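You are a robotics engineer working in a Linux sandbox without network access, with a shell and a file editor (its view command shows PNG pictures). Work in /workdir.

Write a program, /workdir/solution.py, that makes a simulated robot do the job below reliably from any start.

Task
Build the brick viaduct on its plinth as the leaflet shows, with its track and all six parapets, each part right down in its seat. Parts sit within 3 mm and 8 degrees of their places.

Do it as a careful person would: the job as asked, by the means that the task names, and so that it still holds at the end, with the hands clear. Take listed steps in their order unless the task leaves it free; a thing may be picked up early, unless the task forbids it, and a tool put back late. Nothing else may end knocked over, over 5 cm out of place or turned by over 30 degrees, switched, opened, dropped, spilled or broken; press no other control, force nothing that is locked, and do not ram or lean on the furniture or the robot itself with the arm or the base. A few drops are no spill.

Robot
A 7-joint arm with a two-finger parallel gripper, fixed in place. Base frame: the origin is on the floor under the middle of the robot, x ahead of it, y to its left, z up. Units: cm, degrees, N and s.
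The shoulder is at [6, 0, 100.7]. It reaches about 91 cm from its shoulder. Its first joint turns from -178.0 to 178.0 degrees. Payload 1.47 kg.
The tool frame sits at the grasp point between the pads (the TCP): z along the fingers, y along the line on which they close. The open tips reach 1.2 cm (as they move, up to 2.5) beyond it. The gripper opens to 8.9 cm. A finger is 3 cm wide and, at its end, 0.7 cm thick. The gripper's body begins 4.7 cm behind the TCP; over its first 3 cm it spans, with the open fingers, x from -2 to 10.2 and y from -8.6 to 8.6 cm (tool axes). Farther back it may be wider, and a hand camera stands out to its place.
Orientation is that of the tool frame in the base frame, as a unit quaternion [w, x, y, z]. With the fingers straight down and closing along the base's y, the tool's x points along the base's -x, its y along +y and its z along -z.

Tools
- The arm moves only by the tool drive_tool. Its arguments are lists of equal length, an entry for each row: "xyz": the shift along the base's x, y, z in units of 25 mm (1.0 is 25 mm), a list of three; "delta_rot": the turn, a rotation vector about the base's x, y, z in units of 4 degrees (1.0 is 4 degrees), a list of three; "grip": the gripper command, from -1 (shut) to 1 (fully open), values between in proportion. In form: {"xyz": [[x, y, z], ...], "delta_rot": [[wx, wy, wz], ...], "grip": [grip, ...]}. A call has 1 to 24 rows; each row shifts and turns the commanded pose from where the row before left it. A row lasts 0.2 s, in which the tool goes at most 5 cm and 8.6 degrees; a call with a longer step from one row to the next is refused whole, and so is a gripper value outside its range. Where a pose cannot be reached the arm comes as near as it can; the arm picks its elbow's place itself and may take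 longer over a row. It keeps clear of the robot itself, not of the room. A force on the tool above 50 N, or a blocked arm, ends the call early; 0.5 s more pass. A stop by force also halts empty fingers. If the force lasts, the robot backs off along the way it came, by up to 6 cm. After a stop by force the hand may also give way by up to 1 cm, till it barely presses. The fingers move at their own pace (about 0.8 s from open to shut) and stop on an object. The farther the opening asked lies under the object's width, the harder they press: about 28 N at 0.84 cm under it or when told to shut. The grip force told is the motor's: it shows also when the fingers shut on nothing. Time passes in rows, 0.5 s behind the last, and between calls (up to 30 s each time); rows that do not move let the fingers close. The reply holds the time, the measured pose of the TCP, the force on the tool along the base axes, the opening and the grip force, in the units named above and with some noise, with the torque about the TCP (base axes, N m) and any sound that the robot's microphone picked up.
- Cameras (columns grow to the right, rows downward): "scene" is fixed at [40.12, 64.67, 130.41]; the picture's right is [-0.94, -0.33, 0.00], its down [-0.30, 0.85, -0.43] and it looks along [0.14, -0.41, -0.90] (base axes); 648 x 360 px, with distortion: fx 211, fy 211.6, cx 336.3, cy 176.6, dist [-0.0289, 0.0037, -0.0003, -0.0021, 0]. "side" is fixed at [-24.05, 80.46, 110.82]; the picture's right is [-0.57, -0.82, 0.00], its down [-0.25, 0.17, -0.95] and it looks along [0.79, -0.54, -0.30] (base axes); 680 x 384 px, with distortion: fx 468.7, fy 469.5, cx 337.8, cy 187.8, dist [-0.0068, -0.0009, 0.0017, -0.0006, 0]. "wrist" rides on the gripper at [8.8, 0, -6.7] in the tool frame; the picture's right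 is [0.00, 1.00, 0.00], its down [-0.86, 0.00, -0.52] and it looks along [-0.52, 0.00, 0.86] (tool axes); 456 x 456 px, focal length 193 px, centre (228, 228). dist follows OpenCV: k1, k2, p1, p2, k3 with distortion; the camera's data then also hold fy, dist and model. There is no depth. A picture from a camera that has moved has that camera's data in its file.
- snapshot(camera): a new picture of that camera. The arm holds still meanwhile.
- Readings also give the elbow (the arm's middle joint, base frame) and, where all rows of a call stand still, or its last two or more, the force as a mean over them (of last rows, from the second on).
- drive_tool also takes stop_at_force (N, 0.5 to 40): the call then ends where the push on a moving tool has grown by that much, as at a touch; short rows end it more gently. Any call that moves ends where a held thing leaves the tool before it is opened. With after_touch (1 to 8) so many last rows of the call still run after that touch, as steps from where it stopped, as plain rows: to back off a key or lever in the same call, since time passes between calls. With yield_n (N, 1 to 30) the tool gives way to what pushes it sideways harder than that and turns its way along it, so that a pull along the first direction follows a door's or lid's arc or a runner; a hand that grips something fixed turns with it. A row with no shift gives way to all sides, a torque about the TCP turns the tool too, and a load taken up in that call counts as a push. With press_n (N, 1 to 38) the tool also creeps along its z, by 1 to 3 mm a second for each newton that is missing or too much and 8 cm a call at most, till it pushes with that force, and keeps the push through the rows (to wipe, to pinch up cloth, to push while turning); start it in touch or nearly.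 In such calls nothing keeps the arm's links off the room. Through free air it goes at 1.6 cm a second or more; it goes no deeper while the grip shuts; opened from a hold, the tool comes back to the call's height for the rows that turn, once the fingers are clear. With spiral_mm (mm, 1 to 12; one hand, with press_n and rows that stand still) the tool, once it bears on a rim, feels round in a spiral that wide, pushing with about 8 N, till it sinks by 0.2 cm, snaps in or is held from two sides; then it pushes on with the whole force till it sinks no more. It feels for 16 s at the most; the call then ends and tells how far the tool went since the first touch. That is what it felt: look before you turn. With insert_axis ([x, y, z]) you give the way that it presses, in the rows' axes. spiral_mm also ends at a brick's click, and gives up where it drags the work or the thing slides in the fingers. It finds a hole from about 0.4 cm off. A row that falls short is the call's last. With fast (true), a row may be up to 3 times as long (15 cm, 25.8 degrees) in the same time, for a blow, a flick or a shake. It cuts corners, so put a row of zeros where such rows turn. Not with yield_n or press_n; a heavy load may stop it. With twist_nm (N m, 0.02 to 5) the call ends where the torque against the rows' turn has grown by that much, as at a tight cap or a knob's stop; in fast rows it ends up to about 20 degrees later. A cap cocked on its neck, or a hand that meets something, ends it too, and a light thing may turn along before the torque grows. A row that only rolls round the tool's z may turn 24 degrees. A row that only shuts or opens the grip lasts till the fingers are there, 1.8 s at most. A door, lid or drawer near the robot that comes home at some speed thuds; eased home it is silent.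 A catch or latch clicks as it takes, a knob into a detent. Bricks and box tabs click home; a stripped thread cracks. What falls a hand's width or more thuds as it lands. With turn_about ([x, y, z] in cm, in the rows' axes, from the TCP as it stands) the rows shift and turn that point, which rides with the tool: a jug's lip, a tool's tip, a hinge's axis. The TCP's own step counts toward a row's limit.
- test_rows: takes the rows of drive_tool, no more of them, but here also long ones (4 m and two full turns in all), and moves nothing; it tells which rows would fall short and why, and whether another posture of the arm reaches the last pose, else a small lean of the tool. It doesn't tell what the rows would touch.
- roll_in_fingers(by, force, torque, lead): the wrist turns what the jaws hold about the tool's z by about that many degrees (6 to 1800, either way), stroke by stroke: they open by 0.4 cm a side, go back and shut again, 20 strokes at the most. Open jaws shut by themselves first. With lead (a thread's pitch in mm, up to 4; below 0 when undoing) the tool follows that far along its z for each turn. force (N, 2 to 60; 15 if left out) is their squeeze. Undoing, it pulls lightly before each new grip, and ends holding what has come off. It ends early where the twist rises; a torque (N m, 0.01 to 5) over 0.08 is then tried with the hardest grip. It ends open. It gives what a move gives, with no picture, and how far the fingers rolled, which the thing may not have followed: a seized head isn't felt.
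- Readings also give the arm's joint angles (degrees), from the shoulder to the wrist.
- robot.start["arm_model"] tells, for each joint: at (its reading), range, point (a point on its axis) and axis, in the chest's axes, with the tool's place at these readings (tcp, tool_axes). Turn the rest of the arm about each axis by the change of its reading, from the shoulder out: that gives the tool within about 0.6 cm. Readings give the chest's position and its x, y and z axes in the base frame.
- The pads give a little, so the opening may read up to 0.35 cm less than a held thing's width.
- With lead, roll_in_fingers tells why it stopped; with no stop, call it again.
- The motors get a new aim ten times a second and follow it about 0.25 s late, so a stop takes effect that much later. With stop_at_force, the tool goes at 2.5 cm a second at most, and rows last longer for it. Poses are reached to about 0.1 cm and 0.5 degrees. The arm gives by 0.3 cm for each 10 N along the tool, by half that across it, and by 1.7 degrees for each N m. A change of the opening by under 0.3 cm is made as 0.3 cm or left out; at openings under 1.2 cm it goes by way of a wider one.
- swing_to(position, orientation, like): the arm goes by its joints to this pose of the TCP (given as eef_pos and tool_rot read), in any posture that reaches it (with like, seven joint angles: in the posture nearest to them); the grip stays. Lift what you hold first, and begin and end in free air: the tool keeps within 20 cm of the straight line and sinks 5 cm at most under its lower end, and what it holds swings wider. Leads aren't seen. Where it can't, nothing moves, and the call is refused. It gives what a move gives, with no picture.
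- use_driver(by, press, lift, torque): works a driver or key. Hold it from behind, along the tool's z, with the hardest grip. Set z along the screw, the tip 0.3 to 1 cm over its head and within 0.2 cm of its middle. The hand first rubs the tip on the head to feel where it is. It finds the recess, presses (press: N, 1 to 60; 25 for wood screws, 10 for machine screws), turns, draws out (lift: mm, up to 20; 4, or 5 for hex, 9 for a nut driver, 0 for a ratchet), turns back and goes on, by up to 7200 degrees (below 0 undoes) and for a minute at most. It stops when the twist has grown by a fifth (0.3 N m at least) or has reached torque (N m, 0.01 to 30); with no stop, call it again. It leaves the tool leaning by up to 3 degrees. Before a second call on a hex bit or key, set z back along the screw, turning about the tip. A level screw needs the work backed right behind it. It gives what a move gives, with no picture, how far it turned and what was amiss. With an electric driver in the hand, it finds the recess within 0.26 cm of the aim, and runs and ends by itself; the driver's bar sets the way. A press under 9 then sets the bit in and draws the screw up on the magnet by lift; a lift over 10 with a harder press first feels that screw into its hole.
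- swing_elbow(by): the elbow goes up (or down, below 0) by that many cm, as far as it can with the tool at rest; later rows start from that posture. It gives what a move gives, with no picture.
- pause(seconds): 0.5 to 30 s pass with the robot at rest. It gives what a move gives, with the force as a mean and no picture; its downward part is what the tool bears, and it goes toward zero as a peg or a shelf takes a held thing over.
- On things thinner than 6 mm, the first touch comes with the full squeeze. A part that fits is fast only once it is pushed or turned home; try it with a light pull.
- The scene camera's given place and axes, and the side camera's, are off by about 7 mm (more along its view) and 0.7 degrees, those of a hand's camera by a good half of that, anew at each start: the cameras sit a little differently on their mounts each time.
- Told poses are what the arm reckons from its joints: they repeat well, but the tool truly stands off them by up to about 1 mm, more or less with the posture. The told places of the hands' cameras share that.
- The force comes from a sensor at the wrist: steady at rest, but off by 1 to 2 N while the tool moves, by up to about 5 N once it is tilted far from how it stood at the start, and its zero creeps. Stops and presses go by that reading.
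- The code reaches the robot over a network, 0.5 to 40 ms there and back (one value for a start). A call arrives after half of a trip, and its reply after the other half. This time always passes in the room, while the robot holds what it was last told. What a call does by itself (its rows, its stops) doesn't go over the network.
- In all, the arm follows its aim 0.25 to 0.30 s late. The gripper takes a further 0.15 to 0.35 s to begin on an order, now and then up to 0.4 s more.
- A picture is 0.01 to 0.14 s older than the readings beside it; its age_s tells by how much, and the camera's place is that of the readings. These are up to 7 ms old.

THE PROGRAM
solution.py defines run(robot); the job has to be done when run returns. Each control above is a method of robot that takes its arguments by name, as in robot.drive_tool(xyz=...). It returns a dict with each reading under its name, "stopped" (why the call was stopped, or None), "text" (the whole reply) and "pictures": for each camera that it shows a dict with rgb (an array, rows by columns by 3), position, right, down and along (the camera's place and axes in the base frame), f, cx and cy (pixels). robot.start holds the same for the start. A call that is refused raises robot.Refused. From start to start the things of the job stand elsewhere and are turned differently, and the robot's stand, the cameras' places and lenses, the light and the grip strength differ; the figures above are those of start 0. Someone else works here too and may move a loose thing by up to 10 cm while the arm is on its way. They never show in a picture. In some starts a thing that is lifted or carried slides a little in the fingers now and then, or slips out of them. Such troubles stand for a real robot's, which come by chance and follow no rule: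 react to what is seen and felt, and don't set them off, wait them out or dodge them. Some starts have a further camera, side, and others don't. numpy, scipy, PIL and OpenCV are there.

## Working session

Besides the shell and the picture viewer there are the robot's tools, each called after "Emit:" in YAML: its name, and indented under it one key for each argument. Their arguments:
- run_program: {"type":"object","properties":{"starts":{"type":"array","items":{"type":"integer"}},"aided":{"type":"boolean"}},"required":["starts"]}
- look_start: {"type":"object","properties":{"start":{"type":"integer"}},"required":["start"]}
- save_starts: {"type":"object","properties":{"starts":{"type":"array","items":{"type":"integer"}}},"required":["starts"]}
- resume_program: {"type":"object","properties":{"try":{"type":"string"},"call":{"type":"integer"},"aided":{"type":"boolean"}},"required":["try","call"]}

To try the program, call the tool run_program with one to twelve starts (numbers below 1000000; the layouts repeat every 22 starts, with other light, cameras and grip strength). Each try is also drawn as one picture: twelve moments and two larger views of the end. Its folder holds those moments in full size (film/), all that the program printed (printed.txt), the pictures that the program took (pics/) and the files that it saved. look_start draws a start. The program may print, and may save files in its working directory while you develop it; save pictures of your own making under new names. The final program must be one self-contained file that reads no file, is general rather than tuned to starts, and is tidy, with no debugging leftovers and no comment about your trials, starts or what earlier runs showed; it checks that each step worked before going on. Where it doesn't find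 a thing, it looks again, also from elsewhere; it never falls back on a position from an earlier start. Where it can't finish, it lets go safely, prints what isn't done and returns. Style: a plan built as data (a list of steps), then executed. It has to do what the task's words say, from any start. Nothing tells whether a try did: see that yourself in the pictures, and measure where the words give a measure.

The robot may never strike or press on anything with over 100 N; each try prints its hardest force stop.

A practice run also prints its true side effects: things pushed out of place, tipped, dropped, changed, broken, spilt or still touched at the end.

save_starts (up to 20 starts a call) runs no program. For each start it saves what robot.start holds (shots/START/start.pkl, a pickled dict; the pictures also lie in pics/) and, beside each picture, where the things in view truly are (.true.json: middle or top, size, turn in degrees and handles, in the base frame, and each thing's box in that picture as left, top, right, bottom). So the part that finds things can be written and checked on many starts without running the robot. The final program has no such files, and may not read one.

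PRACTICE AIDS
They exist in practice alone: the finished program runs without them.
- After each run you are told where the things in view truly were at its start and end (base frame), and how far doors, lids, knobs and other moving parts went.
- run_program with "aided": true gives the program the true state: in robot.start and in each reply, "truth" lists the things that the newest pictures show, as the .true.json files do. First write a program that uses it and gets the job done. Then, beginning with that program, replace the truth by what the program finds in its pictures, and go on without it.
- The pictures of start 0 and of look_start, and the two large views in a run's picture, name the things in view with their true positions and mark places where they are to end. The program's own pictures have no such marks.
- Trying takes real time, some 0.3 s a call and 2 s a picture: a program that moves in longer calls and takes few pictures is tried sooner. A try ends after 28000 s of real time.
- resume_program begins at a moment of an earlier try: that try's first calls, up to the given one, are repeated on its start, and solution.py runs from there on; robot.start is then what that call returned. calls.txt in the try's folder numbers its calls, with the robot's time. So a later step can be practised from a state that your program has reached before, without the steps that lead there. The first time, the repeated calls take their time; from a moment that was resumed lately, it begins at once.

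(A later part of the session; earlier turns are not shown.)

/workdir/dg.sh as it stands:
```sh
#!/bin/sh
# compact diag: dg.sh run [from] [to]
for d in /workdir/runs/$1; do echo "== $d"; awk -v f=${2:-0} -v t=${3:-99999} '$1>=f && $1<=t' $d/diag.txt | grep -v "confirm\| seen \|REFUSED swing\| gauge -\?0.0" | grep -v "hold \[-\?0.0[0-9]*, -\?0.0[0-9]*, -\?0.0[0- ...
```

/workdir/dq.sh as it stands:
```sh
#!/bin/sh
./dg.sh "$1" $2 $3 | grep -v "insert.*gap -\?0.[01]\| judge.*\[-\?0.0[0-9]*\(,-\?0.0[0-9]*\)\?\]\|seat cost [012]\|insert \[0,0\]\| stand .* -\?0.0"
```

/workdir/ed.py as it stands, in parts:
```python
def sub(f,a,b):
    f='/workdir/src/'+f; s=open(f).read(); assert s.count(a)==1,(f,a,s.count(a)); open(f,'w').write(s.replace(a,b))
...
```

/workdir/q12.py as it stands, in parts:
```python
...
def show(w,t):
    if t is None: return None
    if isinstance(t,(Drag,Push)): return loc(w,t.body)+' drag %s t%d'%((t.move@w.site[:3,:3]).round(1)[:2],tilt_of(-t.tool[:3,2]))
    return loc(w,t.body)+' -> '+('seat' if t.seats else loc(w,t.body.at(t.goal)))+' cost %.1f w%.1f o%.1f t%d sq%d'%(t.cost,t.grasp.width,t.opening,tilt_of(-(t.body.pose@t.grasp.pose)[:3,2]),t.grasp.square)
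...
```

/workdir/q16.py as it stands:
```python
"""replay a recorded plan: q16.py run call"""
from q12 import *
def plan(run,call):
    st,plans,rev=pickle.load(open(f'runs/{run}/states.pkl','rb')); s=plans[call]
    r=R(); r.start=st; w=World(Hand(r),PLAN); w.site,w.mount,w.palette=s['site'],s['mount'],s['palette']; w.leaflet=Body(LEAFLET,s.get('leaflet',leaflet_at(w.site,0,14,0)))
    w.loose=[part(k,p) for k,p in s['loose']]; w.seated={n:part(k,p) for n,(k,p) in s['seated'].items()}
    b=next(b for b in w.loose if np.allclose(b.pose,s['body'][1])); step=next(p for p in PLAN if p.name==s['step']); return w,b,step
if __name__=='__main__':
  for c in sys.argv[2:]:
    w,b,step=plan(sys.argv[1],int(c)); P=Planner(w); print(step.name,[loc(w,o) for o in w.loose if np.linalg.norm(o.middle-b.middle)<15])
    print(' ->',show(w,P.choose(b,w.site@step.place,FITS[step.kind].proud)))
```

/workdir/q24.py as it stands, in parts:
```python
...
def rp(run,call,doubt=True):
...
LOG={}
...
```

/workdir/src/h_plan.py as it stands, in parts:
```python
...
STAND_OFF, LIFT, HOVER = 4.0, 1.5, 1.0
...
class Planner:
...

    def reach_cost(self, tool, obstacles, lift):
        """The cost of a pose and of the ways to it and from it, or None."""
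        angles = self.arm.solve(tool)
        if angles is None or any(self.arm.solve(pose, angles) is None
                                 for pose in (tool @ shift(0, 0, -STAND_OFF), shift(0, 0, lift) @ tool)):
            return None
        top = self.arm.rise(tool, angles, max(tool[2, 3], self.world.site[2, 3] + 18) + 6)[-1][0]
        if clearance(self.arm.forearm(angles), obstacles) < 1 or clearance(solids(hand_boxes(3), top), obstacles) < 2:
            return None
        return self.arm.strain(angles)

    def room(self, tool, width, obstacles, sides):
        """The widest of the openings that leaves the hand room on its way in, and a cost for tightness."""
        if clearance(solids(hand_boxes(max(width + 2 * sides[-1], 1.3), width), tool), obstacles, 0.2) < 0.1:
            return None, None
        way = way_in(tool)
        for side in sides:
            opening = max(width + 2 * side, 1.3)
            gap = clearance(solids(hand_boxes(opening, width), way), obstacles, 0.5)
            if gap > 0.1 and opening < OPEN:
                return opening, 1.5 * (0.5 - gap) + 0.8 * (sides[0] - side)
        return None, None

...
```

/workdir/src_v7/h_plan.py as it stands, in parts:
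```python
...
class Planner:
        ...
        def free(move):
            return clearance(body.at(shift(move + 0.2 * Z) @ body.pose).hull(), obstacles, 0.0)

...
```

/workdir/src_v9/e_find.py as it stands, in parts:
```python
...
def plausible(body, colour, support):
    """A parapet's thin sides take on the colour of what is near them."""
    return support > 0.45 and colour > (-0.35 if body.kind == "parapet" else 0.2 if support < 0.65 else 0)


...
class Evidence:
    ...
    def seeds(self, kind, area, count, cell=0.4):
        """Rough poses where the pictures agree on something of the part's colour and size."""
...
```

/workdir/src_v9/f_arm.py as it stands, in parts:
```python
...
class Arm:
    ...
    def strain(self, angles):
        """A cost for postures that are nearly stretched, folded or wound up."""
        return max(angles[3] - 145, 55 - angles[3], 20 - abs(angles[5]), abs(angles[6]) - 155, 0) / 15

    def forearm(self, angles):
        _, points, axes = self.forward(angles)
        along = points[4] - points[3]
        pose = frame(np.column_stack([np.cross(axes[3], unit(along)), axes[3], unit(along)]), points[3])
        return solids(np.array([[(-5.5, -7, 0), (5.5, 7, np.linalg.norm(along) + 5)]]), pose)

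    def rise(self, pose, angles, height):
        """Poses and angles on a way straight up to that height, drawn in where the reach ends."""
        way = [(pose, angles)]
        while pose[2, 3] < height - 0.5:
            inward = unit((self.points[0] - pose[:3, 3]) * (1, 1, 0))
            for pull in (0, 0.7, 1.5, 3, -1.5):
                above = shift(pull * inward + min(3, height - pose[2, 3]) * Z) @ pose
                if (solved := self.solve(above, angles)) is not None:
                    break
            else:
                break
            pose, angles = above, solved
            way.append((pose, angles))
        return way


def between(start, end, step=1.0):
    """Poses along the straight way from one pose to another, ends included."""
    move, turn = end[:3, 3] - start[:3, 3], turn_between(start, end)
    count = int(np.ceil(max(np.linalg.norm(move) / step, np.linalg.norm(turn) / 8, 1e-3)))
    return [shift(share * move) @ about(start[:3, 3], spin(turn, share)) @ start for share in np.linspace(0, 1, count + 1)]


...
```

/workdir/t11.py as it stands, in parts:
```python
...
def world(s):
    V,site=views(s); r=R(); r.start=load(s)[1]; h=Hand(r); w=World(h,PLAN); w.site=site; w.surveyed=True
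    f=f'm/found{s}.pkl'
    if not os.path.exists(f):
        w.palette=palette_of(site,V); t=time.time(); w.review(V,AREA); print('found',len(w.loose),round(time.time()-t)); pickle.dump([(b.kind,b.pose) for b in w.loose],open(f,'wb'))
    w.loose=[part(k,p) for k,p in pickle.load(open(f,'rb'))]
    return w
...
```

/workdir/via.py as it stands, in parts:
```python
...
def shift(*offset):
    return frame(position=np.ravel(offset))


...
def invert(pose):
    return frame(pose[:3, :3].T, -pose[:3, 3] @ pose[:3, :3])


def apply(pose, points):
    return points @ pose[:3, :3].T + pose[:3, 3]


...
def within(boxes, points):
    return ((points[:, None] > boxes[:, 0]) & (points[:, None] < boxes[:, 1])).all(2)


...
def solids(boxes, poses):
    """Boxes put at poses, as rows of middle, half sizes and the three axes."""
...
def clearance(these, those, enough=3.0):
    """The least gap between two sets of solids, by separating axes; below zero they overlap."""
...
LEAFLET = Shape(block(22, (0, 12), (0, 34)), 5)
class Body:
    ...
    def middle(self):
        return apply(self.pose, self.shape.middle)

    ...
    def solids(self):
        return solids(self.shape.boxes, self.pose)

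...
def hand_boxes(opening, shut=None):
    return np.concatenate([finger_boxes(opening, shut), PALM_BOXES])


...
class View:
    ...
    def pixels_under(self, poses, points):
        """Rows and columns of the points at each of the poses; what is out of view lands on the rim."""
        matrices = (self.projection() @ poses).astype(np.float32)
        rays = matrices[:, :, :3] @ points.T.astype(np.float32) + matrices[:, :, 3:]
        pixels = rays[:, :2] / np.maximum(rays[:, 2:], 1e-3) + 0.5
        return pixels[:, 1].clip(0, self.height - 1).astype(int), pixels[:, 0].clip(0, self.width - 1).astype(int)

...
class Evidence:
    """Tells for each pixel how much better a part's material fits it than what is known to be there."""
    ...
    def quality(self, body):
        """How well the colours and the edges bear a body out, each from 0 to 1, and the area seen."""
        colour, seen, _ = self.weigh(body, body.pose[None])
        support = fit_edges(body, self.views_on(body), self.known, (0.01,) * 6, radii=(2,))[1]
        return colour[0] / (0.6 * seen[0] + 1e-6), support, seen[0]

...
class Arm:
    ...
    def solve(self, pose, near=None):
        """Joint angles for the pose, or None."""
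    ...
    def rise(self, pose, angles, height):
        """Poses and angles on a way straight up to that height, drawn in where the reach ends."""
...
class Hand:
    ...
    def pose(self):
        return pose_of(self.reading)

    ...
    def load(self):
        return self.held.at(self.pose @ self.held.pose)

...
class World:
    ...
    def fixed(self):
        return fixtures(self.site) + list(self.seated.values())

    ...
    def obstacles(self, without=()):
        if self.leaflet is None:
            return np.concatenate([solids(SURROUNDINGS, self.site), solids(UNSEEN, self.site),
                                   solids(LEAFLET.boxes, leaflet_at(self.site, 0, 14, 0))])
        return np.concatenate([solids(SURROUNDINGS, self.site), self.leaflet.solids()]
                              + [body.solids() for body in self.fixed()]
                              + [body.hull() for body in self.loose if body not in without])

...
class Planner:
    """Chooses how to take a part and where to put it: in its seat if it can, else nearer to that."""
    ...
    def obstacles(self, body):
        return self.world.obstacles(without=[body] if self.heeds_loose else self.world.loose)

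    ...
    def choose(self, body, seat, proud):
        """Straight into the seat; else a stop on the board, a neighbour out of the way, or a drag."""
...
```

View /workdir/runs/036_start308/film.png

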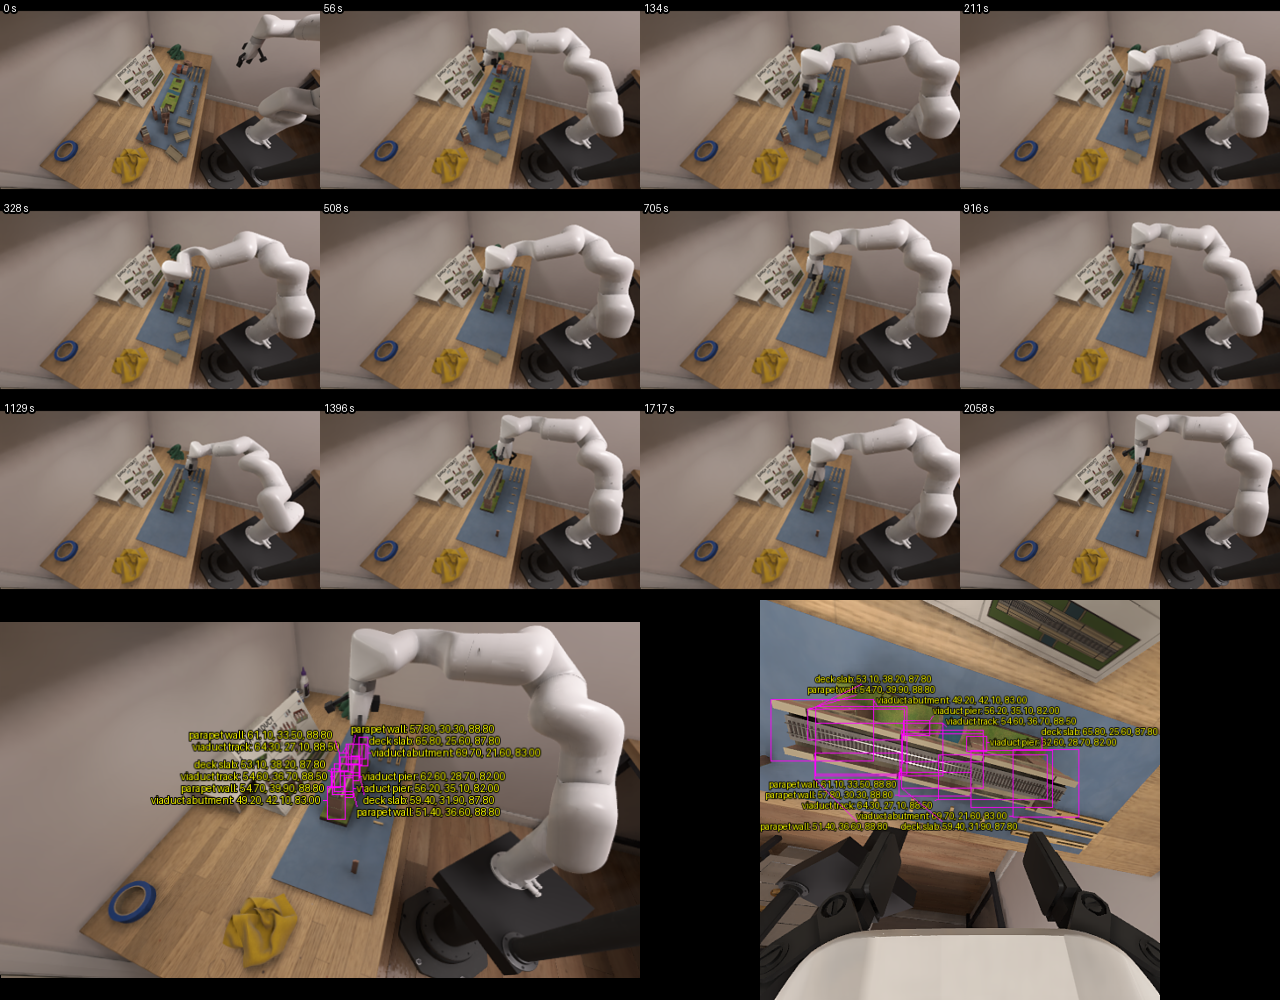

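```bash
cd /workdir && cat src/e_find.py; cat q24.py | cut -c1-330
```

```text
# ------------------------------------------------------------------------------- finding parts

AREA = np.array([(-62.0, -24.0), (62.0, 20.0)])
HUES = np.array([0, 0.25 + 0.255j, 0.48 + 0.36j, 0.28 + 0.42j, 0, 0.38 + 0.56j, 0.03 + 1j])
LEVELS = (-BOARD_THICKNESS, 0.0, 0.7, 2.2)
FACES = [np.eye(4), spin(X, 90), spin(Y, 90)]


def palette_of(site, views):
    """The chroma of each material in this light, from that of the board, the lawn and the table."""
    def median(xs, ys, z):
        points = apply(site, np.array(list(itertools.product(xs, ys, [z])), float))
        seen = np.concatenate([view.at(view.chroma, points[view.shows(points)]) for view in views])
        return np.median(seen.real) + 1j * np.median(seen.imag)

    board = median(range(-17, 18, 2), (-11, -9, -7, 7, 9), 0)
    palette = board + HUES * abs(median(range(-17, 18, 2), (-4, 4), 2.2) - board)
    palette[TABLE] = median((-49, -47, -45, 45, 47, 49), range(-22, 12, 2), -BOARD_THICKNESS)
    return palette


def leaflet_at(site, x, y, yaw):
    return site @ shift(x, y, -BOARD_THICKNESS) @ spin(Z, yaw) @ spin(X, -30)


def spot_leaflet(site, views, palette):
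    """The leaflet's pose: its foot is the line behind the board with table before it and none on it."""
    poses = np.array([leaflet_at(site, *place) for place in itertools.product(
        np.arange(-5, 5.1, 1), np.arange(12.5, 21, 0.25), np.arange(-9, 9.1, 1))])
    foot, scores = np.outer(np.linspace(-20.5, 20.5, 42), X), 0
    for view in views:
        table = np.exp(-0.5 * (np.abs(view.chroma - palette[TABLE]) / 0.08) ** 2)
        before, on = (view.pixels_under(poses, foot + offset) for offset in ((0, -0.35, -0.2), (0, 0, 0.4)))
        scores += ((table[before] - table[on]) * view.free[before] * view.free[on]).sum(1)
    return poses[scores.argmax()]


def levelled(body, height):
    """The body set flat on its lowest face at that height."""
    axes = body.pose[:3, :3]
    up = np.abs(axes[2]).argmax()
    body = body.at(about(body.middle, aligning(axes[:, up] * np.sign(axes[2, up]), Z)) @ body.pose)
    return body.at(shift(0, 0, height - body.bottom) @ body.pose)


def length_of(body):
    """The part's longest side as it lies, as a vector."""
    axis = (body.shape.size * (1 - body.pose[2, :3] ** 2)).argmax()
    return body.pose[:3, axis] * body.shape.size[axis]


def turned_over(body):
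    """The poses that fill the same room as the body's but differ from it."""
    axes = (X, Y, Z) if body.kind == "abutment" else (X,)
    return [body.at(body.pose @ about(body.shape.middle, spin(axis, 180))) for axis in axes]


def plausible(body, colour, support):
    """A parapet's thin sides take on the colour of what is near them."""
    return support > 0.45 and colour > (-0.35 if body.kind == "parapet" else 0.2 if support < 0.65 else 0)


class Ground:
    """The height, in the site, of what loose parts can rest on: one map for under the arches, one for above."""
    CELL, HEADROOM = 0.05, 7.0

    def __init__(self, site, bodies):
        self.to_cells = np.diag([1 / self.CELL, 1 / self.CELL, 1, 1]) @ shift(*-AREA[0], 0) @ invert(site)
        self.size = np.int32((AREA[1] - AREA[0]) / self.CELL)
        maps = np.full((2, *self.size[::-1]), -BOARD_THICKNESS, np.float32)
        boxes = [apply(self.to_cells @ body.pose, corners) for body in [Body(BOARD_TILES, site)] + list(bodies)
                 for corners in box_corners(body.shape.boxes)]
        for corners in sorted(boxes, key=lambda box: box[:, 2].max()):
            for heights in maps[int(corners[:, 2].min() > self.HEADROOM):]:
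                cv2.fillConvexPoly(heights, cv2.convexHull(np.int32(corners[:, :2])), corners[:, 2].max())
        self.lowest, self.highest = (np.array([change(heights, np.ones((7, 7))) for heights in maps])
                                     for change in (cv2.erode, cv2.dilate))

    def allow_for(self, body):
        """Lets things rest on a loose part, too."""
        corners = apply(self.to_cells @ body.pose, box_corners(body.shape.hull))
        under = cv2.fillConvexPoly(np.zeros(self.size[::-1], np.uint8), cv2.convexHull(np.int32(corners[:, :2])), 1) > 0
        self.highest[:, under] = np.maximum(self.highest[:, under], corners[:, 2].max())

    def cells(self, x, y, z):
        return np.int32(z > self.HEADROOM), np.int32(y).clip(0, self.size[1] - 1), np.int32(x).clip(0, self.size[0] - 1)

    def height_at(self, x, y):
        return round(float(self.lowest[self.cells(*((x, y) - AREA[0]) / self.CELL, np.inf)]), 2)

    def depth(self, shape, poses):
        """How far the shape is sunk at each of the poses; below zero it floats."""
        matrices = self.to_cells @ poses
        x, y, z = (matrices[:, :3, :3] @ shape.edges[::2, 0].T + matrices[:, :3, 3:]).transpose(1, 0, 2)
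        cells = self.cells(x, y, z)
        return (self.lowest[cells] - z).max(1).clip(0) - (z - self.highest[cells]).min(1).clip(0)

    def misfit(self, body):
        return abs(self.depth(body.shape, body.pose[None])[0])

    def rested(self, body, eye):
        """The body moved along the line of sight from the eye till it rests on the ground."""
        ray = eye - body.middle
        return body.at(shift(ray / ray[2] * self.depth(body.shape, body.pose[None])[0]) @ body.pose)


class Evidence:
    """Tells for each pixel how much better a part's material fits it than what is known to be there."""

    def __init__(self, world, views, known, grounded=True):
        self.site, self.palette, self.leaflet = world.site, world.palette, world.leaflet
        self.views, self.known, self.tops, self.best_views = views, list(known), {}, {}
        self.gains = {view: self._gain_of(view) for view in views}
        self.ground = Ground(self.site, known) if grounded else None
        self.slots = [part("parapet", self.site @ shift(x, y, 0.3)) for x in (25.6, 37.4) for y in (-9, -13, -17)]

    def _paint(self, view):
        """The material that each pixel should show, and the height of the top of the box that it belongs to."""
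        paint, tops = np.full(view.free.shape, 255, np.uint8), np.zeros_like(view.free)
        for x, y in itertools.product(range(-64, 64, 8), range(-24, 24, 8)):
            view.fill(paint, apply(self.site, CORNERS * (8, 8, 0) + (x, y, -BOARD_THICKNESS)), TABLE)
        for x, z in itertools.product(range(-24, 24, 8), range(0, 32, 4)):
            view.fill(paint, apply(self.leaflet.pose, CORNERS * (8, 0, 4) + (x, 0, z)), 255)
        boxes = [(apply(body.pose, corners), material) for body in [Body(BOARD_TILES, self.site)] + self.known
                 for corners, material in zip(box_corners(body.shape.boxes), body.shape.materials)]
        for corners, material in sorted(boxes, key=lambda box: box[0][:, 2].max()):
            view.fill(paint, corners, material)
            view.fill(tops, corners, max(corners[:, 2].max() - self.site[2, 3], 0))
        return paint, tops

    def _gain_of(self, view):
        redder = np.maximum(view.chroma.real - self.palette[BRICK].real - 0.03, 0)
        chroma = (view.chroma - redder * (1 + 0.16j)).astype(np.complex64)
        noise = 1.5 / view.tone[..., 1] ** 2

        def likeness(colour, spread):
            return np.exp(-0.5 * (np.abs(chroma - colour) / (spread + noise)) ** 2)

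        paint, self.tops[view] = self._paint(view)
        colours = self.palette.astype(np.complex64)
        first, second = (colours[np.minimum(change(paint, np.ones((3, 3))), GRASS)] for change in (cv2.erode, cv2.dilate))
        blend = np.clip(((chroma - first) * np.conj(second - first)).real / (np.abs(second - first) ** 2 + 1e-6), 0, 1)
        behind = np.where(paint <= GRASS, 0.25 + likeness(first + blend * (second - first), 0.03),
                          0.5 + 0.7 * likeness(colours[GRAVEL], 0.05))
        gain = np.zeros((STONE + 1, *paint.shape), np.float32)
        for material in (GRAVEL, BRICK, STONE):
            fit = 0.1 + likeness(colours[material], 0.07 if material == BRICK else 0.05)
            gain[material] = (fit - behind) / (fit + behind) * view.trust * view.free
        gain[BOARD] = view.free
        return gain

    def explain(self, body):
        """Takes the pixels of a body that has been found out of the evidence."""
        self.known.append(body)
        self.ground.allow_for(body)
        for view, gain in self.gains.items():
            covered = np.zeros_like(view.free)
            for corners in box_corners(body.shape.boxes):
                view.fill(covered, apply(body.pose, corners), 1)
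            gain[:, cv2.dilate(covered, np.ones((3, 3))) > 0] = 0

    def views_on(self, body):
        """The few views that show most of the place where the body is."""
        cell = tuple(np.round(body.middle[:2] / 6))
        if cell not in self.best_views:
            points = np.r_[6 * np.array(cell), self.site[2, 3]] + np.vstack([CORNERS * 8, CORNERS * 4 + 2]) - (4, 4, 0)
            skin = body.shape.skin[0] + 0.01 * body.shape.skin[1]
            self.best_views[cell] = sorted(self.views, key=lambda view: -(
                view.shows(points) / np.linalg.norm(points - view.eye, axis=1) ** 2
            ).sum() * (0.1 + view.unhidden(body, skin[::4], self.known).mean()))[:6]
        return self.best_views[cell]

    def weigh(self, body, poses):
        """For poses near the body's: the colour evidence, the area seen and the edge evidence."""
        points, normals, materials, area = body.shape.skin
        colour, seen, lines = np.zeros((3, len(poses)))
        for view in self.views_on(body):
            gain = self.gains[view]
            to_eye = np.einsum("nji,nj->ni", poses[:, :3, :3], view.eye - poses[:, :3, 3]) - body.shape.middle
            front = view.unhidden(body, points + 0.01 * normals, self.known)
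            facing = area * np.maximum(unit(to_eye) @ normals[front].T, 0)
            rows, columns = view.pixels_under(poses, points[front])
            colour += (gain[materials[front], rows, columns] * facing).sum(1)
            seen += (gain[BOARD, rows, columns] * facing).sum(1)
            edge, across, _ = view.edges_of(body, self.known)
            rows, columns = view.pixels_under(poses, edge)
            lines += ((view.grain[rows, columns] * gain[BOARD, rows, columns]) @ (across @ (1, -1j)) ** 2).real
        return colour, seen, lines * body.shape.step

    def score(self, body, poses=None):
        poses = body.pose[None] if poses is None else poses
        colour, seen, lines = self.weigh(body, poses)
        misfit = (np.abs(self.ground.depth(body.shape, poses)) - 0.15).clip(0, 2) if self.ground else 0
        return colour + 0.15 * lines - 0.4 * seen * misfit

    def seeds(self, kind, area, count, cell=0.4):
        """Rough poses where the pictures agree on something of the part's colour and size."""
        shape = SHAPES[kind]
        size = tuple(np.int32((area[1] - area[0]) / cell))
        images = [np.dstack([gain[np.unique(shape.materials)].max(0), gain[BOARD], self.tops[view]])
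                  for view, gain in self.gains.items()]

        @functools.cache
        def layer(z):
            plane = self.site @ shift(*area[0], z) @ np.diag([cell, cell, 1, 1])
            flats = (view.flatten(image, plane, size) for view, image in zip(self.views, images))
            total = sum(flat[..., :2] * (flat[..., 2:] < max(z, 0) + 1.5) for flat in flats)
            return total[..., 0] / (total[..., 1] + 1)

        heights, across, found = np.arange(-0.9, 30, 0.6), np.arange(-18, 19) * cell, []
        for face, level in itertools.product(FACES, {*LEVELS, *(self.ground.height_at(x, 1.6) for x in (-9, 0, 9))}):
            length, width, height = np.abs(face[:3, :3]) @ shape.size
            if height > 4 * min(length, width) and kind != "pier":
                continue
            slab = np.mean([layer(z) for z in heights[(heights > level) & (heights < level + max(height, 0.7))]], 0)
            matches = np.array([cv2.filter2D(slab, -1, np.float32(
                (np.abs(across * np.cos(yaw) + across[:, None] * np.sin(yaw)) < length / 2)
                & (np.abs(across[:, None] * np.cos(yaw) - across * np.sin(yaw)) < width / 2)))
                for yaw in np.radians(range(0, 180, 10))]) * cell ** 2 / (length * width)
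            best = matches.max(0)
            for row, column in zip(*np.nonzero((best > 0.02) & (best == cv2.dilate(best, np.ones((7, 7)))))):
                place = np.r_[area[0] + cell * np.array([column, row]), level + height / 2]
                if level < 1 or (np.abs(place[:2]) < PLINTH.hull[1, :2]).all():
                    turn = spin(Z, 10 * matches[:, row, column].argmax()) @ face
                    found.append((best[row, column], part(kind, self.site @ shift(place) @ turn @ shift(-shape.middle))))
        found = [body for _, body in sorted(found, key=lambda item: -item[0])[:12 * count]]
        chosen = []
        for body in sorted(found, key=lambda body: -self.score(body)[0]):
            if sum(np.linalg.norm(body.middle - other.middle) < 3 for other in chosen) < 2:
                chosen.append(body)
        return chosen[:2 * count]

    def search(self, body, pivot=None, reach=0.6, rounds=6):
        """Climbs to the best pose near a rough one; with a pivot, only across and about that axis."""
        lever = np.linalg.norm(body.shape.size * (1 - np.eye(3)), axis=1) / 2
        axis = np.arange(3) == pivot
        spread = np.diag(np.r_[np.ones(3), 1 / lever] * reach * (np.r_[~axis, axis] if axis.any() else 1)) ** 2
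        for _ in range(rounds):
            steps = RANDOM.multivariate_normal(np.zeros(6), spread, 60 if axis.any() else 150)
            motions = np.tile(np.eye(4), (len(steps), 1, 1))
            motions[:, :3, :3], motions[:, :3, 3] = Rotation.from_rotvec(steps[:, 3:]).as_matrix(), steps[:, :3]
            scores = self.score(body, body.pose @ about(body.shape.middle, motions))
            best = steps[np.argsort(-scores)[:len(steps) // 10]]
            body = body.at(body.pose @ about(body.shape.middle, twist(best.mean(0))))
            spread = 0.25 * spread + 0.75 * best.T @ best / len(best)
        return body

    def pattern(self, body):
        """For a track, from -1 to 1: how well the side that lies up, patterned or plain, fits its pose."""
        if body.kind != "track" or abs(body.pose[2, 2]) < 0.8:
            return 0.0
        up = np.sign(body.pose[2, 2])
        points = np.array(list(itertools.product(np.linspace(-6, 6, 20), np.linspace(-0.6, 0.6, 5), [0.4 + 0.45 * up])))
        grain = np.concatenate([view.at(view.grain, apply(body.pose, points[view.unhidden(body, points, self.known)]))
                                for view in self.views_on(body)])
        return up * np.clip((np.abs(grain) - 0.25).sum() / (0.1 * len(grain) + 1), -1, 1)

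    def settle(self, body):
        """Fits the edges, either way up, and flat on whatever it may stand on if that fits as well."""
        views = self.views_on(body)
        ways = sorted([body] + turned_over(body), key=lambda way: -self.score(way)[0] * (1 + 0.05 * way.pose[2, 2]))[:2]
        ways += [self.search(way, rounds=10) for way in ways]
        fits = [fit_edges(way, views, self.known, radii=(2, 1.5, 1.5)) for way in ways]
        eye = np.mean([view.eye for view in views], 0)
        fits += [fit_edges(self.ground.rested(way, eye), views, self.known, (1, 1, 0.01, 1, 1, 15), radii=(2, 1.5))
                 for way, _ in fits if 0.15 < self.ground.misfit(way) < 2]
        flats = []
        for (way, _), level in itertools.product(fits, LEVELS):
            flat = levelled(way, self.site[2, 3] + level)
            if (flat.distance(way) < 0.9 and self.ground.misfit(flat) < 0.06
                    and all(flat.distance(other) > 0.15 for other in flats)):
                flats.append(flat)
        for flat in flats:
            flat, support = fit_edges(flat, views, self.known, LEVEL, radii=(2, 1.5, 1.5))
            fits.append((flat, support + 0.1))
        for slot in self.slots:
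            if body.kind == "parapet" and abs(body.pose[2, 2]) > 0.9 and np.linalg.norm(slot.middle - body.middle) < 1:
                flat, support = fit_edges(slot, views, self.known, np.multiply(LEVEL, 0.1), radii=(2, 1.5))
                fits.append((flat, support + 0.2))

        def merit(way, support):
            colour, seen, _ = self.weigh(way, way.pose[None])
            return (support + 0.5 * colour[0] / (seen[0] + 1e-6) - 0.5 * max(self.ground.misfit(way) - 0.12, 0)
                    + 0.08 * way.pose[2, 2] + 0.15 * self.pattern(way))
        return max(fits, key=lambda fit: merit(*fit))[0]

    def quality(self, body):
        """How well the colours and the edges bear a body out, each from 0 to 1, and the area seen."""
        colour, seen, _ = self.weigh(body, body.pose[None])
        support = fit_edges(body, self.views_on(body), self.known, (0.01,) * 6, radii=(2,))[1]
        return colour[0] / (0.6 * seen[0] + 1e-6), support, seen[0]

    def belies(self, body):
        """Whether the place of a body is in plain view, and the body is not there."""
        colour, support, seen = self.quality(body)
        if DEBUG: DEBUG('seen', body, round(colour, 2), round(support, 2), round(seen / body.shape.face, 1))
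        return seen > 1.2 * body.shape.face and not plausible(body, colour, support)

    def other_readings(self, body):
        """The best two poses found from starts at which the part leans or, if it is stout, is turned."""
        axes = [axis for axis in body.pose[:3, :3].T if abs(axis[2]) < 0.8]
        starts = [way.at(about(way.middle, spin(axis, tilt)) @ way.pose)
                  for way in [body] + turned_over(body) * (body.kind == "abutment") for axis in axes for tilt in (-22, 22)]
        if np.linalg.norm(length_of(body)) < 6:
            starts += [body.at(about(body.middle, spin(Z, yaw)) @ body.pose) for yaw in range(30, 360, 30)]
        return sorted((self.search(start, reach=0.9, rounds=8) for start in starts), key=lambda way: -self.score(way)[0])[:2]

    def confirm(self, *rivals):
        """The best of these readings of one thing, if the pictures bear it out; it then counts as known."""
        readings = sorted(map(self.settle, rivals), key=lambda body: -self.score(body)[0])
        colour, support, _ = self.quality(readings[0])
        if support < 0.6 and colour > 0.05:
            readings += [self.settle(way) for reading in readings[:2] for way in self.other_readings(reading)]
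        body = max(readings, key=lambda body: self.score(body)[0] * (0.5 + self.quality(body)[1]))
        colour, support, seen = self.quality(body)
        if DEBUG: DEBUG(self, body)
        if plausible(body, colour, support) and seen > 0.8 * body.shape.face:
            self.explain(body)
            return body
        return None

    def find(self, missing, area, likely):
        """Looks for the missing kinds, also at likely poses: big parts before parapets, the plainest first."""
        found = []
        for group in ([kind for kind in missing if kind != "parapet"], [kind for kind in missing if kind == "parapet"]):
            wanted = None
            while group and len(group) != wanted:
                wanted = len(group)
                rough = [self.search(seed, np.abs(seed.pose[2, :3]).argmax()) for kind in sorted(set(group))
                         for seed in self.seeds(kind, area, group.count(kind) + 1)] + self.slots + likely
                while rough := [body for body in rough if body.kind in group
                                and all(clearance(body.hull(), other.hull()) > -0.4 for other in found)]:
                    scores, rough = zip(*sorted(((self.score(body)[0], body) for body in rough), key=lambda pair: -pair[0]))
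                    if scores[0] < 0:
                        break
                    rivals = [rough[0]] + [body for score, body in zip(scores[1:], rough[1:]) if score > 0.4 * scores[0]
                                           and clearance(body.hull(), rough[0].hull()) < -0.4][:3]
                    rough = [body for body in rough if body not in rivals]
                    if body := self.confirm(*rivals):
                        found.append(body)
                        group.remove(body.kind)
        return found

DEBUG=None

"""replay reviews with all seated parts in doubt"""
from q12 import *
def rp(run,call,doubt=True):
    st,plans,rev=pickle.load(open(f'runs/{run}/states.pkl','rb')); start,log=LOG.setdefault(run,rr.load(run)) if run not in LOG else LOG[run]
    s=rev[call]; r=R(); r.start=st; w=World(Hand(r),PLAN); w.site,w.mount,w.palette=s['site'],s['mount'],s['palette']; w.leaflet=Body(LEAFLET,s['leaflet'])
    w.loose=[part(k,p) for k,p in s['loose']]; w.seated={n:part(k,p) for n,(k,p) in s['seated'].items()}; V=[]
    for i in s['views']:
        j=i-1
        while isinstance(log[j][2],str) or log[j][0]=='snapshot': j-=1
        V.append(wrist_view(rr.pic(log[i][2]),log[j][2],w.mount))
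    sus=s['suspect'] and next((b for b in w.loose if np.allclose(b.pose,s['suspect'][1])),None)
    if doubt: w.doubted=set(w.seated)
    before=list(w.loose); S=set(w.seated); B=[]; f=w.check_seated
    w.check_seated=lambda v:(f(v),B.extend(w.belied))
    t=time.time(); w.review(V,s['area'],sus)
    print(run[:3]+run[9:],call,len(V),'belied',B,'unseated',S-set(w.seated) or '','miss',w.missing(),[loc(w,b) for b in w.loose if b not in before],'%.0fs'%(time.time()-t),flush=True); return w,V
LOG={}
if __name__=='__main__':
    run=sys.argv[1]; rev=pickle.load(open(f'runs/{run}/states.pkl','rb'))[2]
    for c in (map(int,sys.argv[2:]) if sys.argv[2:] else sorted(rev)[1:]): rp(run,c)
```

```bash
cd /workdir && python - <<'E'
from ed import *
sub('e_find.py','''    def seeds(self, kind, area, count, cell=0.4):
        """Rough poses where the pictures agree on something of the part's colour and size."""''','''    def seeds(self, kind, area, count, on_end, cell=0.4):
        """Rough poses, lying or on a narrow end, where the pictures agree on a thing of the part's colour and size."""''')
sub('e_find.py','''            if height > 4 * min(length, width) and kind != "pier":
''','''            if on_end != (height > 4 * min(length, width) and kind != "pier"):
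''')
sub('e_find.py','''        found = []
        for group in ([kind for kind in missing if kind != "parapet"], [kind for kind in missing if kind == "parapet"]):
''','''        found, groups = [], [[kind for kind in missing if (kind == "parapet") == small] for small in (False, True)]
        for group, on_end in itertools.product(groups, (False, True)):
''')
sub('e_find.py','''group.count(kind) + 1)] + self.slots + likely''','''group.count(kind) + 1, on_end)]
                rough += [] if on_end else self.slots + likely''')
E
sh mk.sh; python q24.py 036_start308 781 812 828 868; grep -c MISSING runs/03*/diag.txt | grep -v ":0"
```

```text
036308 781 4 belied [] unseated  miss [] ['par(-33.00,-12.18,4.39 y103 t90)'] 4s
036308 812 14 belied [] unseated  miss [] ['par(-33.00,-12.15,4.39 y129 t90)'] 11s
036308 828 8 belied [] unseated  miss [] ['par(-37.15,-12.62,0.29 y6 t90)'] 4s
036308 868 14 belied [] unseated  miss [] ['par(-32.99,-12.16,4.39 y92 t90)'] 10s
runs/033_start122/diag.txt:10
runs/033_start6/diag.txt:8
runs/034_start17/diag.txt:4
runs/034_start6/diag.txt:22
runs/036_start308/diag.txt:14
```

```bash
cd /workdir && for r in 033_start122 033_start6 034_start17 034_start6; do c=$(grep MISSING runs/$r/diag.txt | awk '{print $1}' | head -8 | tr '\n' ' '); echo $r $c; done > /tmp/l.txt; cat /tmp/l.txt; export OMP_NUM_THREADS=1; cat /tmp/l.txt | xargs -P2 -L1 python q24.py 2>&1 | cut -c1-200
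```

```text
033_start122 513 760 901 972 1074 1168 1198 1382
033_start6 974 1018 1095 1185 1229 1302 1356 1576
034_start17 642 724 756 793
034_start6 636 659 691 727 851 879 938 966
0336 974 4 belied [] unseated  miss [] ['par(-1.79,3.19,2.22 y-2 t28)'] 3s
033122 513 4 belied [] unseated  miss ['parapet'] [] 9s
0336 1018 4 belied [] unseated  miss ['parapet'] [] 7s
033122 760 4 belied [] unseated  miss ['parapet'] [] 8s
0336 1095 4 belied ['right track'] unseated  miss ['parapet'] [] 13s
033122 901 4 belied [] unseated  miss ['parapet'] [] 7s
0336 1185 4 belied [] unseated  miss ['parapet'] [] 9s
033122 972 4 belied [] unseated  miss ['parapet'] [] 8s
033122 1074 4 belied [] unseated  miss [] ['par(-1.41,3.24,3.05 y-1 t0)'] 3s
033122 1168 4 belied [] unseated  miss [] ['par(10.65,1.78,13.92 y-0 t4)'] 4s
0336 1229 4 belied ['right track'] unseated  miss ['parapet'] [] 8s
033122 1198 14 belied [] unseated  miss ['parapet'] [] 7s
0336 1302 4 belied [] unseated  miss ['parapet'] [] 8s
033122 1382 4 belied [] unseated  miss ['parapet'] [] 8s
0336 1356 4 belied [] unseated  miss ['parapet'] [] 10s
0336 1576 4 belied ['left track'] unseated  miss [] ['par(10.28,17.07,-0.30 y2 t12)'] 5s
03417 642 4 belied [] unseated  miss ['parapet'] ['par(-8.00,4.61,2.49 y-1 t90)'] 12s
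03417 724 4 belied [] unseated  miss ['parapet'] ['par(-12.72,10.21,0.29 y41 t90)'] 7s
0346 636 4 belied [] unseated  miss ['parapet'] [] 15s
03417 756 4 belied [] unseated  miss ['parapet'] ['par(-36.10,-4.43,4.39 y-106 t90)'] 3s
0346 659 4 belied [] unseated  miss ['parapet'] ['par(26.24,-2.58,0.29 y83 t90)'] 3s
03417 793 4 belied [] unseated  miss ['parapet'] ['par(-4.21,-8.02,0.29 y164 t90)'] 9s
0346 691 4 belied [] unseated  miss [] ['par(-33.00,-6.96,4.39 y-39 t90)', 'par(-23.73,-1.71,1.42 y-178 t125)'] 12s
0346 727 4 belied [] unseated  miss ['parapet'] ['par(-33.05,-14.34,4.39 y-100 t90)'] 14s
0346 851 4 belied ['left deck'] unseated  miss ['track', 'parapet'] [] 18s
0346 879 14 belied ['left deck'] unseated  miss ['parapet'] ['tra(-36.68,-0.01,0.38 y-2 t0)'] 27s
0346 938 4 belied ['left deck'] unseated  miss ['track', 'parapet'] [] 17s
0346 966 14 belied ['left deck'] unseated  miss ['parapet'] ['tra(-32.96,-0.04,2.30 y-0 t17)'] 28s
```

```bash
cd /workdir && python - <<'E'
from q16 import *
np.set_printoptions(suppress=True,precision=2)
for run,c in (('036_start305',667),('035_start312',582)):
    w,b,step=plan(run,c); P=Planner(w); t=P.choose(b,w.site@step.place,0); print(show(w,t))
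    goal=b.pose@t.grasp.pose@shift(0,0,-STAND_OFF); a=w.hand.arm; f=a.solve(goal); print(f,a.solve(b.pose@t.grasp.pose),(invert(w.site)@goal)[:3])
    w.hand.reading=dict(w.hand.reading,width=t.opening)
    if f is not None:
        way=a.rise(goal,f,goal[2,3]+30); print(len(way),[ (apply(invert(w.site),p[:3,3]).round(1).tolist(),round(clearance(solids(hand_boxes(t.opening),p),w.obstacles()),2)) for p,_ in way],way[-1][1])
E
```

```text
par(-32.95,-11.92,4.39 y-115 t90) -> seat cost 7.8 w0.6 o2.4 t70 sq1
[ 56.29  40.54   0.   157.92 -14.2  -87.87  -4.75] [ 58.22  43.45   0.   150.5  -12.45 -83.62  -3.17] [[ -0.15   0.89  -0.42 -30.01]
 [  0.31   0.45   0.84 -17.82]
 [  0.94   0.    -0.34   8.04]]
1 [([-30.0, -17.8, 8.0], np.float64(2.88))] [ 56.29  40.54   0.   157.92 -14.2  -87.87  -4.75]
par(-33.13,-1.93,4.39 y148 t90) -> seat cost 7.8 w0.6 o2.4 t70 sq1
[ 57.04  40.92   0.   157.9  -13.49 -88.3   -4.58] [ 58.88  43.76   0.   150.49 -11.82 -83.96  -3.05] [[ -0.15   0.9   -0.42 -30.19]
 [  0.31   0.45   0.84  -7.83]
 [  0.94  -0.    -0.34   8.04]]
1 [([-30.2, -7.8, 8.0], np.float64(2.88))] [ 57.04  40.92   0.   157.9  -13.49 -88.3   -4.58]
```

```bash
cd /workdir && cat > ov.py <<'E'
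"""overlay: ov.py run call -> v/m.png"""
from q24 import *
def overlay(V,bodies,out='v/m.png',log=None,ids=None,sc=1.3):
    ims=[]
    for v,i in zip(V,ids):
        im=cv2.resize(np.ascontiguousarray(rr.pic(log[i][2])['rgb'][...,::-1]),None,fx=sc,fy=sc,interpolation=cv2.INTER_CUBIC)
        for b in bodies:
            r,c=v.pixels_under(b.pose[None],b.shape.edges[:,0])
            k=im.shape[0]/v.free.shape[0]
            for y,x in zip(r[0],c[0]): cv2.circle(im,(int((x+.5)*k),int((y+.5)*k)),0,(0,255,255),-1)
        ims.append(im)
    ims=ims[:4]+[0*ims[0]]*(4-len(ims[:4])); cv2.imwrite(out,np.vstack([np.hstack(ims[:2]),np.hstack(ims[2:])]))
if __name__=='__main__':
    run,call=sys.argv[1],int(sys.argv[2]); s=pickle.load(open(f'runs/{run}/states.pkl','rb'))[2][call]
    w,V=rp(run,call); new=[b for b in w.loose if not any(np.allclose(b.pose,p) for k,p in s['loose'])]
    for b in new: print(Evidence(w,V,w.fixed()).quality(b))
    overlay(V,new,log=LOG[run][1],ids=s['views'])
E
python ov.py 033_start6 1576; ./dq.sh 033_start6 1530 1640 | cut -c1-140
```

```text
0336 1576 4 belied ['left track'] unseated  miss [] ['par(-1.56,3.38,3.14 y-0 t25)'] 5s
(np.float64(0.17799333689334695), np.float64(0.6153130000051159), np.float64(18.313167260179426))
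== /workdir/runs/033_start6
1551 2838 P par(-1.6,3.77,3.05 y0 t0) None
1551 2838 !! the parapet can be neither grasped nor pushed
1562 2863 P par(-1.6,3.75,3.05 y-0 t0) None
1562 2863 !! the parapet can be neither grasped nor pushed
1576 2894 MISSING ['parapet']
1605 2951 P par(-1.6,3.76,3.05 y-0 t0) None
1605 2951 !! the parapet can be neither grasped nor pushed
1616 2980 P par(-1.6,3.75,3.05 y0 t0) None
1616 2980 !! the parapet can be neither grasped nor pushed
```

View /workdir/v/m.png

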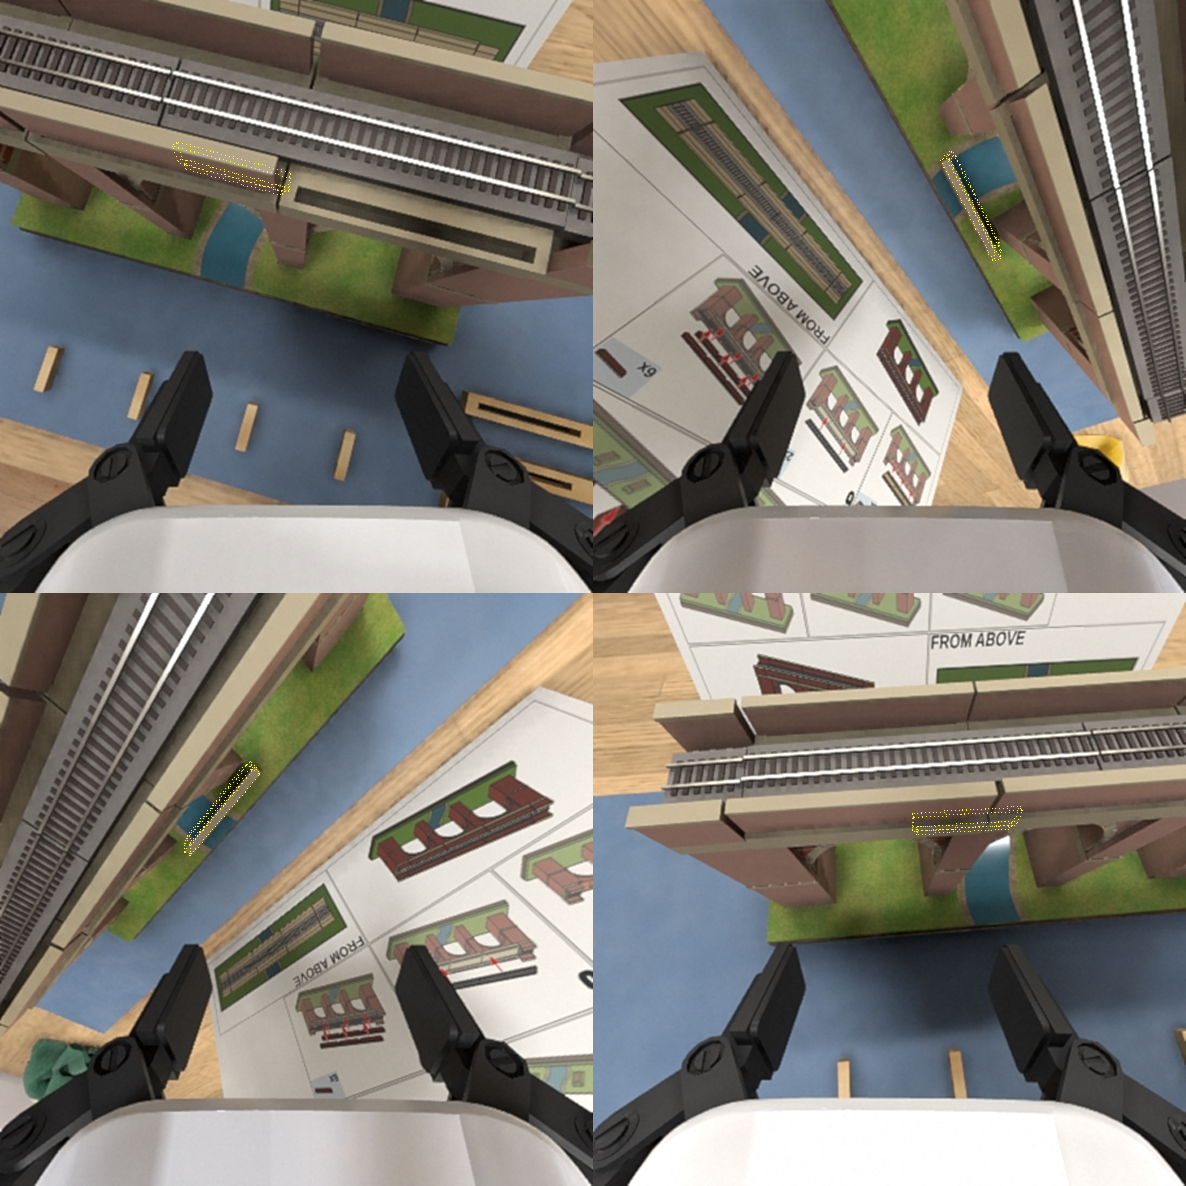

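```bash
cd /workdir && python - <<'E'
from ed import *
sub('e_find.py','''        if plausible(body, colour, support) and seen > 0.8 * body.shape.face:
''','''        in_print = within(LEAFLET.boxes, apply(invert(self.leaflet.pose), body.middle[None])).any()
        if plausible(body, colour, support) and seen > 0.8 * body.shape.face and not in_print:
''')
between('h_plan.py','    def reach_cost(self','    def room(','''    def reach_cost(self, tool, obstacles, lift):
        """The cost of a pose and of the ways to it and from it, or None."""
        arm, stand_off = self.arm, tool @ shift(0, 0, -STAND_OFF)
        if (angles := arm.solve(tool)) is None or arm.solve(shift(0, 0, lift) @ tool, angles) is None:
            return None
        if (back := arm.solve(stand_off, angles)) is None or len(arm.rise(stand_off, back, stand_off[2, 3] + 3)) < 2:
            return None
        top = arm.rise(tool, angles, max(tool[2, 3], self.world.site[2, 3] + 18) + 6)[-1][0]
        if clearance(arm.forearm(angles), obstacles) < 1 or clearance(solids(hand_boxes(3), top), obstacles) < 2:
            return None
        return arm.strain(angles)

''')
sub('f_arm.py','for pull in (0, 0.7, 1.5, 3, -1.5):','for pull in (0, 0.7, 1.5, 3, -1.5, -3):')
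E
sh mk.sh; python - <<'E'
from q16 import *
np.set_printoptions(suppress=True,precision=2)
for run,c in (('036_start305',667),('035_start312',582)):
    w,b,step=plan(run,c); P=Planner(w); t=P.choose(b,w.site@step.place,0); print(show(w,t))
    goal=b.pose@t.grasp.pose@shift(0,0,-STAND_OFF); a=w.hand.arm; f=a.solve(goal); print(f,a.solve(b.pose@t.grasp.pose),(invert(w.site)@goal)[:3])
    w.hand.reading=dict(w.hand.reading,width=t.opening)
    if f is not None:
        way=a.rise(goal,f,goal[2,3]+30); print(len(way),[ (apply(invert(w.site),p[:3,3]).round(1).tolist(),round(clearance(solids(hand_boxes(t.opening),p),w.obstacles()),2)) for p,_ in way],way[-1][1])
E
```

```text
par(-32.95,-11.92,4.39 y-115 t90) -> seat cost 7.8 w0.6 o2.4 t70 sq1
[ 56.29  40.54   0.   157.92 -14.2  -87.87  -4.75] [ 58.22  43.45   0.   150.5  -12.45 -83.62  -3.17] [[ -0.15   0.89  -0.42 -30.01]
 [  0.31   0.45   0.84 -17.82]
 [  0.94   0.    -0.34   8.04]]
11 [([-30.0, -17.8, 8.0], np.float64(2.88)), ([-31.0, -15.0, 11.0], np.float64(0.88)), ([-31.5, -13.6, 14.0], np.float64(2.99)), ([-32.0, -12.1, 17.0], 3.0), ([-32.0, -12.1, 20.0], 3.0), ([-32.0, -12.1, 23.0], 3.0), ([-32.0, -12.1, 26.0], 3.0), ([-32.0, -12.1, 29.0], 3.0), ([-32.0, -12.1, 32.0], 3.0), ([-32.0, -12.1, 35.0], 3.0), ([-32.0, -12.1, 38.0], 3.0)] [ 45.49 -17.84   0.   141.9  -65.17 -26.91  53.13]
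par(-33.13,-1.93,4.39 y148 t90) -> seat cost 7.8 w0.6 o2.4 t70 sq1
[ 57.04  40.92   0.   157.9  -13.49 -88.3   -4.58] [ 58.88  43.76   0.   150.49 -11.82 -83.96  -3.05] [[ -0.15   0.9   -0.42 -30.19]
 [  0.31   0.45   0.84  -7.83]
 [  0.94  -0.    -0.34   8.04]]
11 [([-30.2, -7.8, 8.0], np.float64(2.88)), ([-31.2, -5.0, 11.0], np.float64(0.87)), ([-31.7, -3.6, 14.0], np.float64(2.99)), ([-32.2, -2.2, 17.0], 3.0), ([-32.2, -2.2, 20.0], 3.0), ([-32.2, -2.2, 23.0], 3.0), ([-32.2, -2.2, 26.0], 3.0), ([-32.2, -2.2, 29.0], 3.0), ([-32.2, -2.2, 32.0], 3.0), ([-32.2, -2.2, 35.0], 3.0), ([-32.2, -2.2, 38.0], 3.0)] [ 46.2  -18.15   0.   142.59 -63.56 -26.55  51.81]
```

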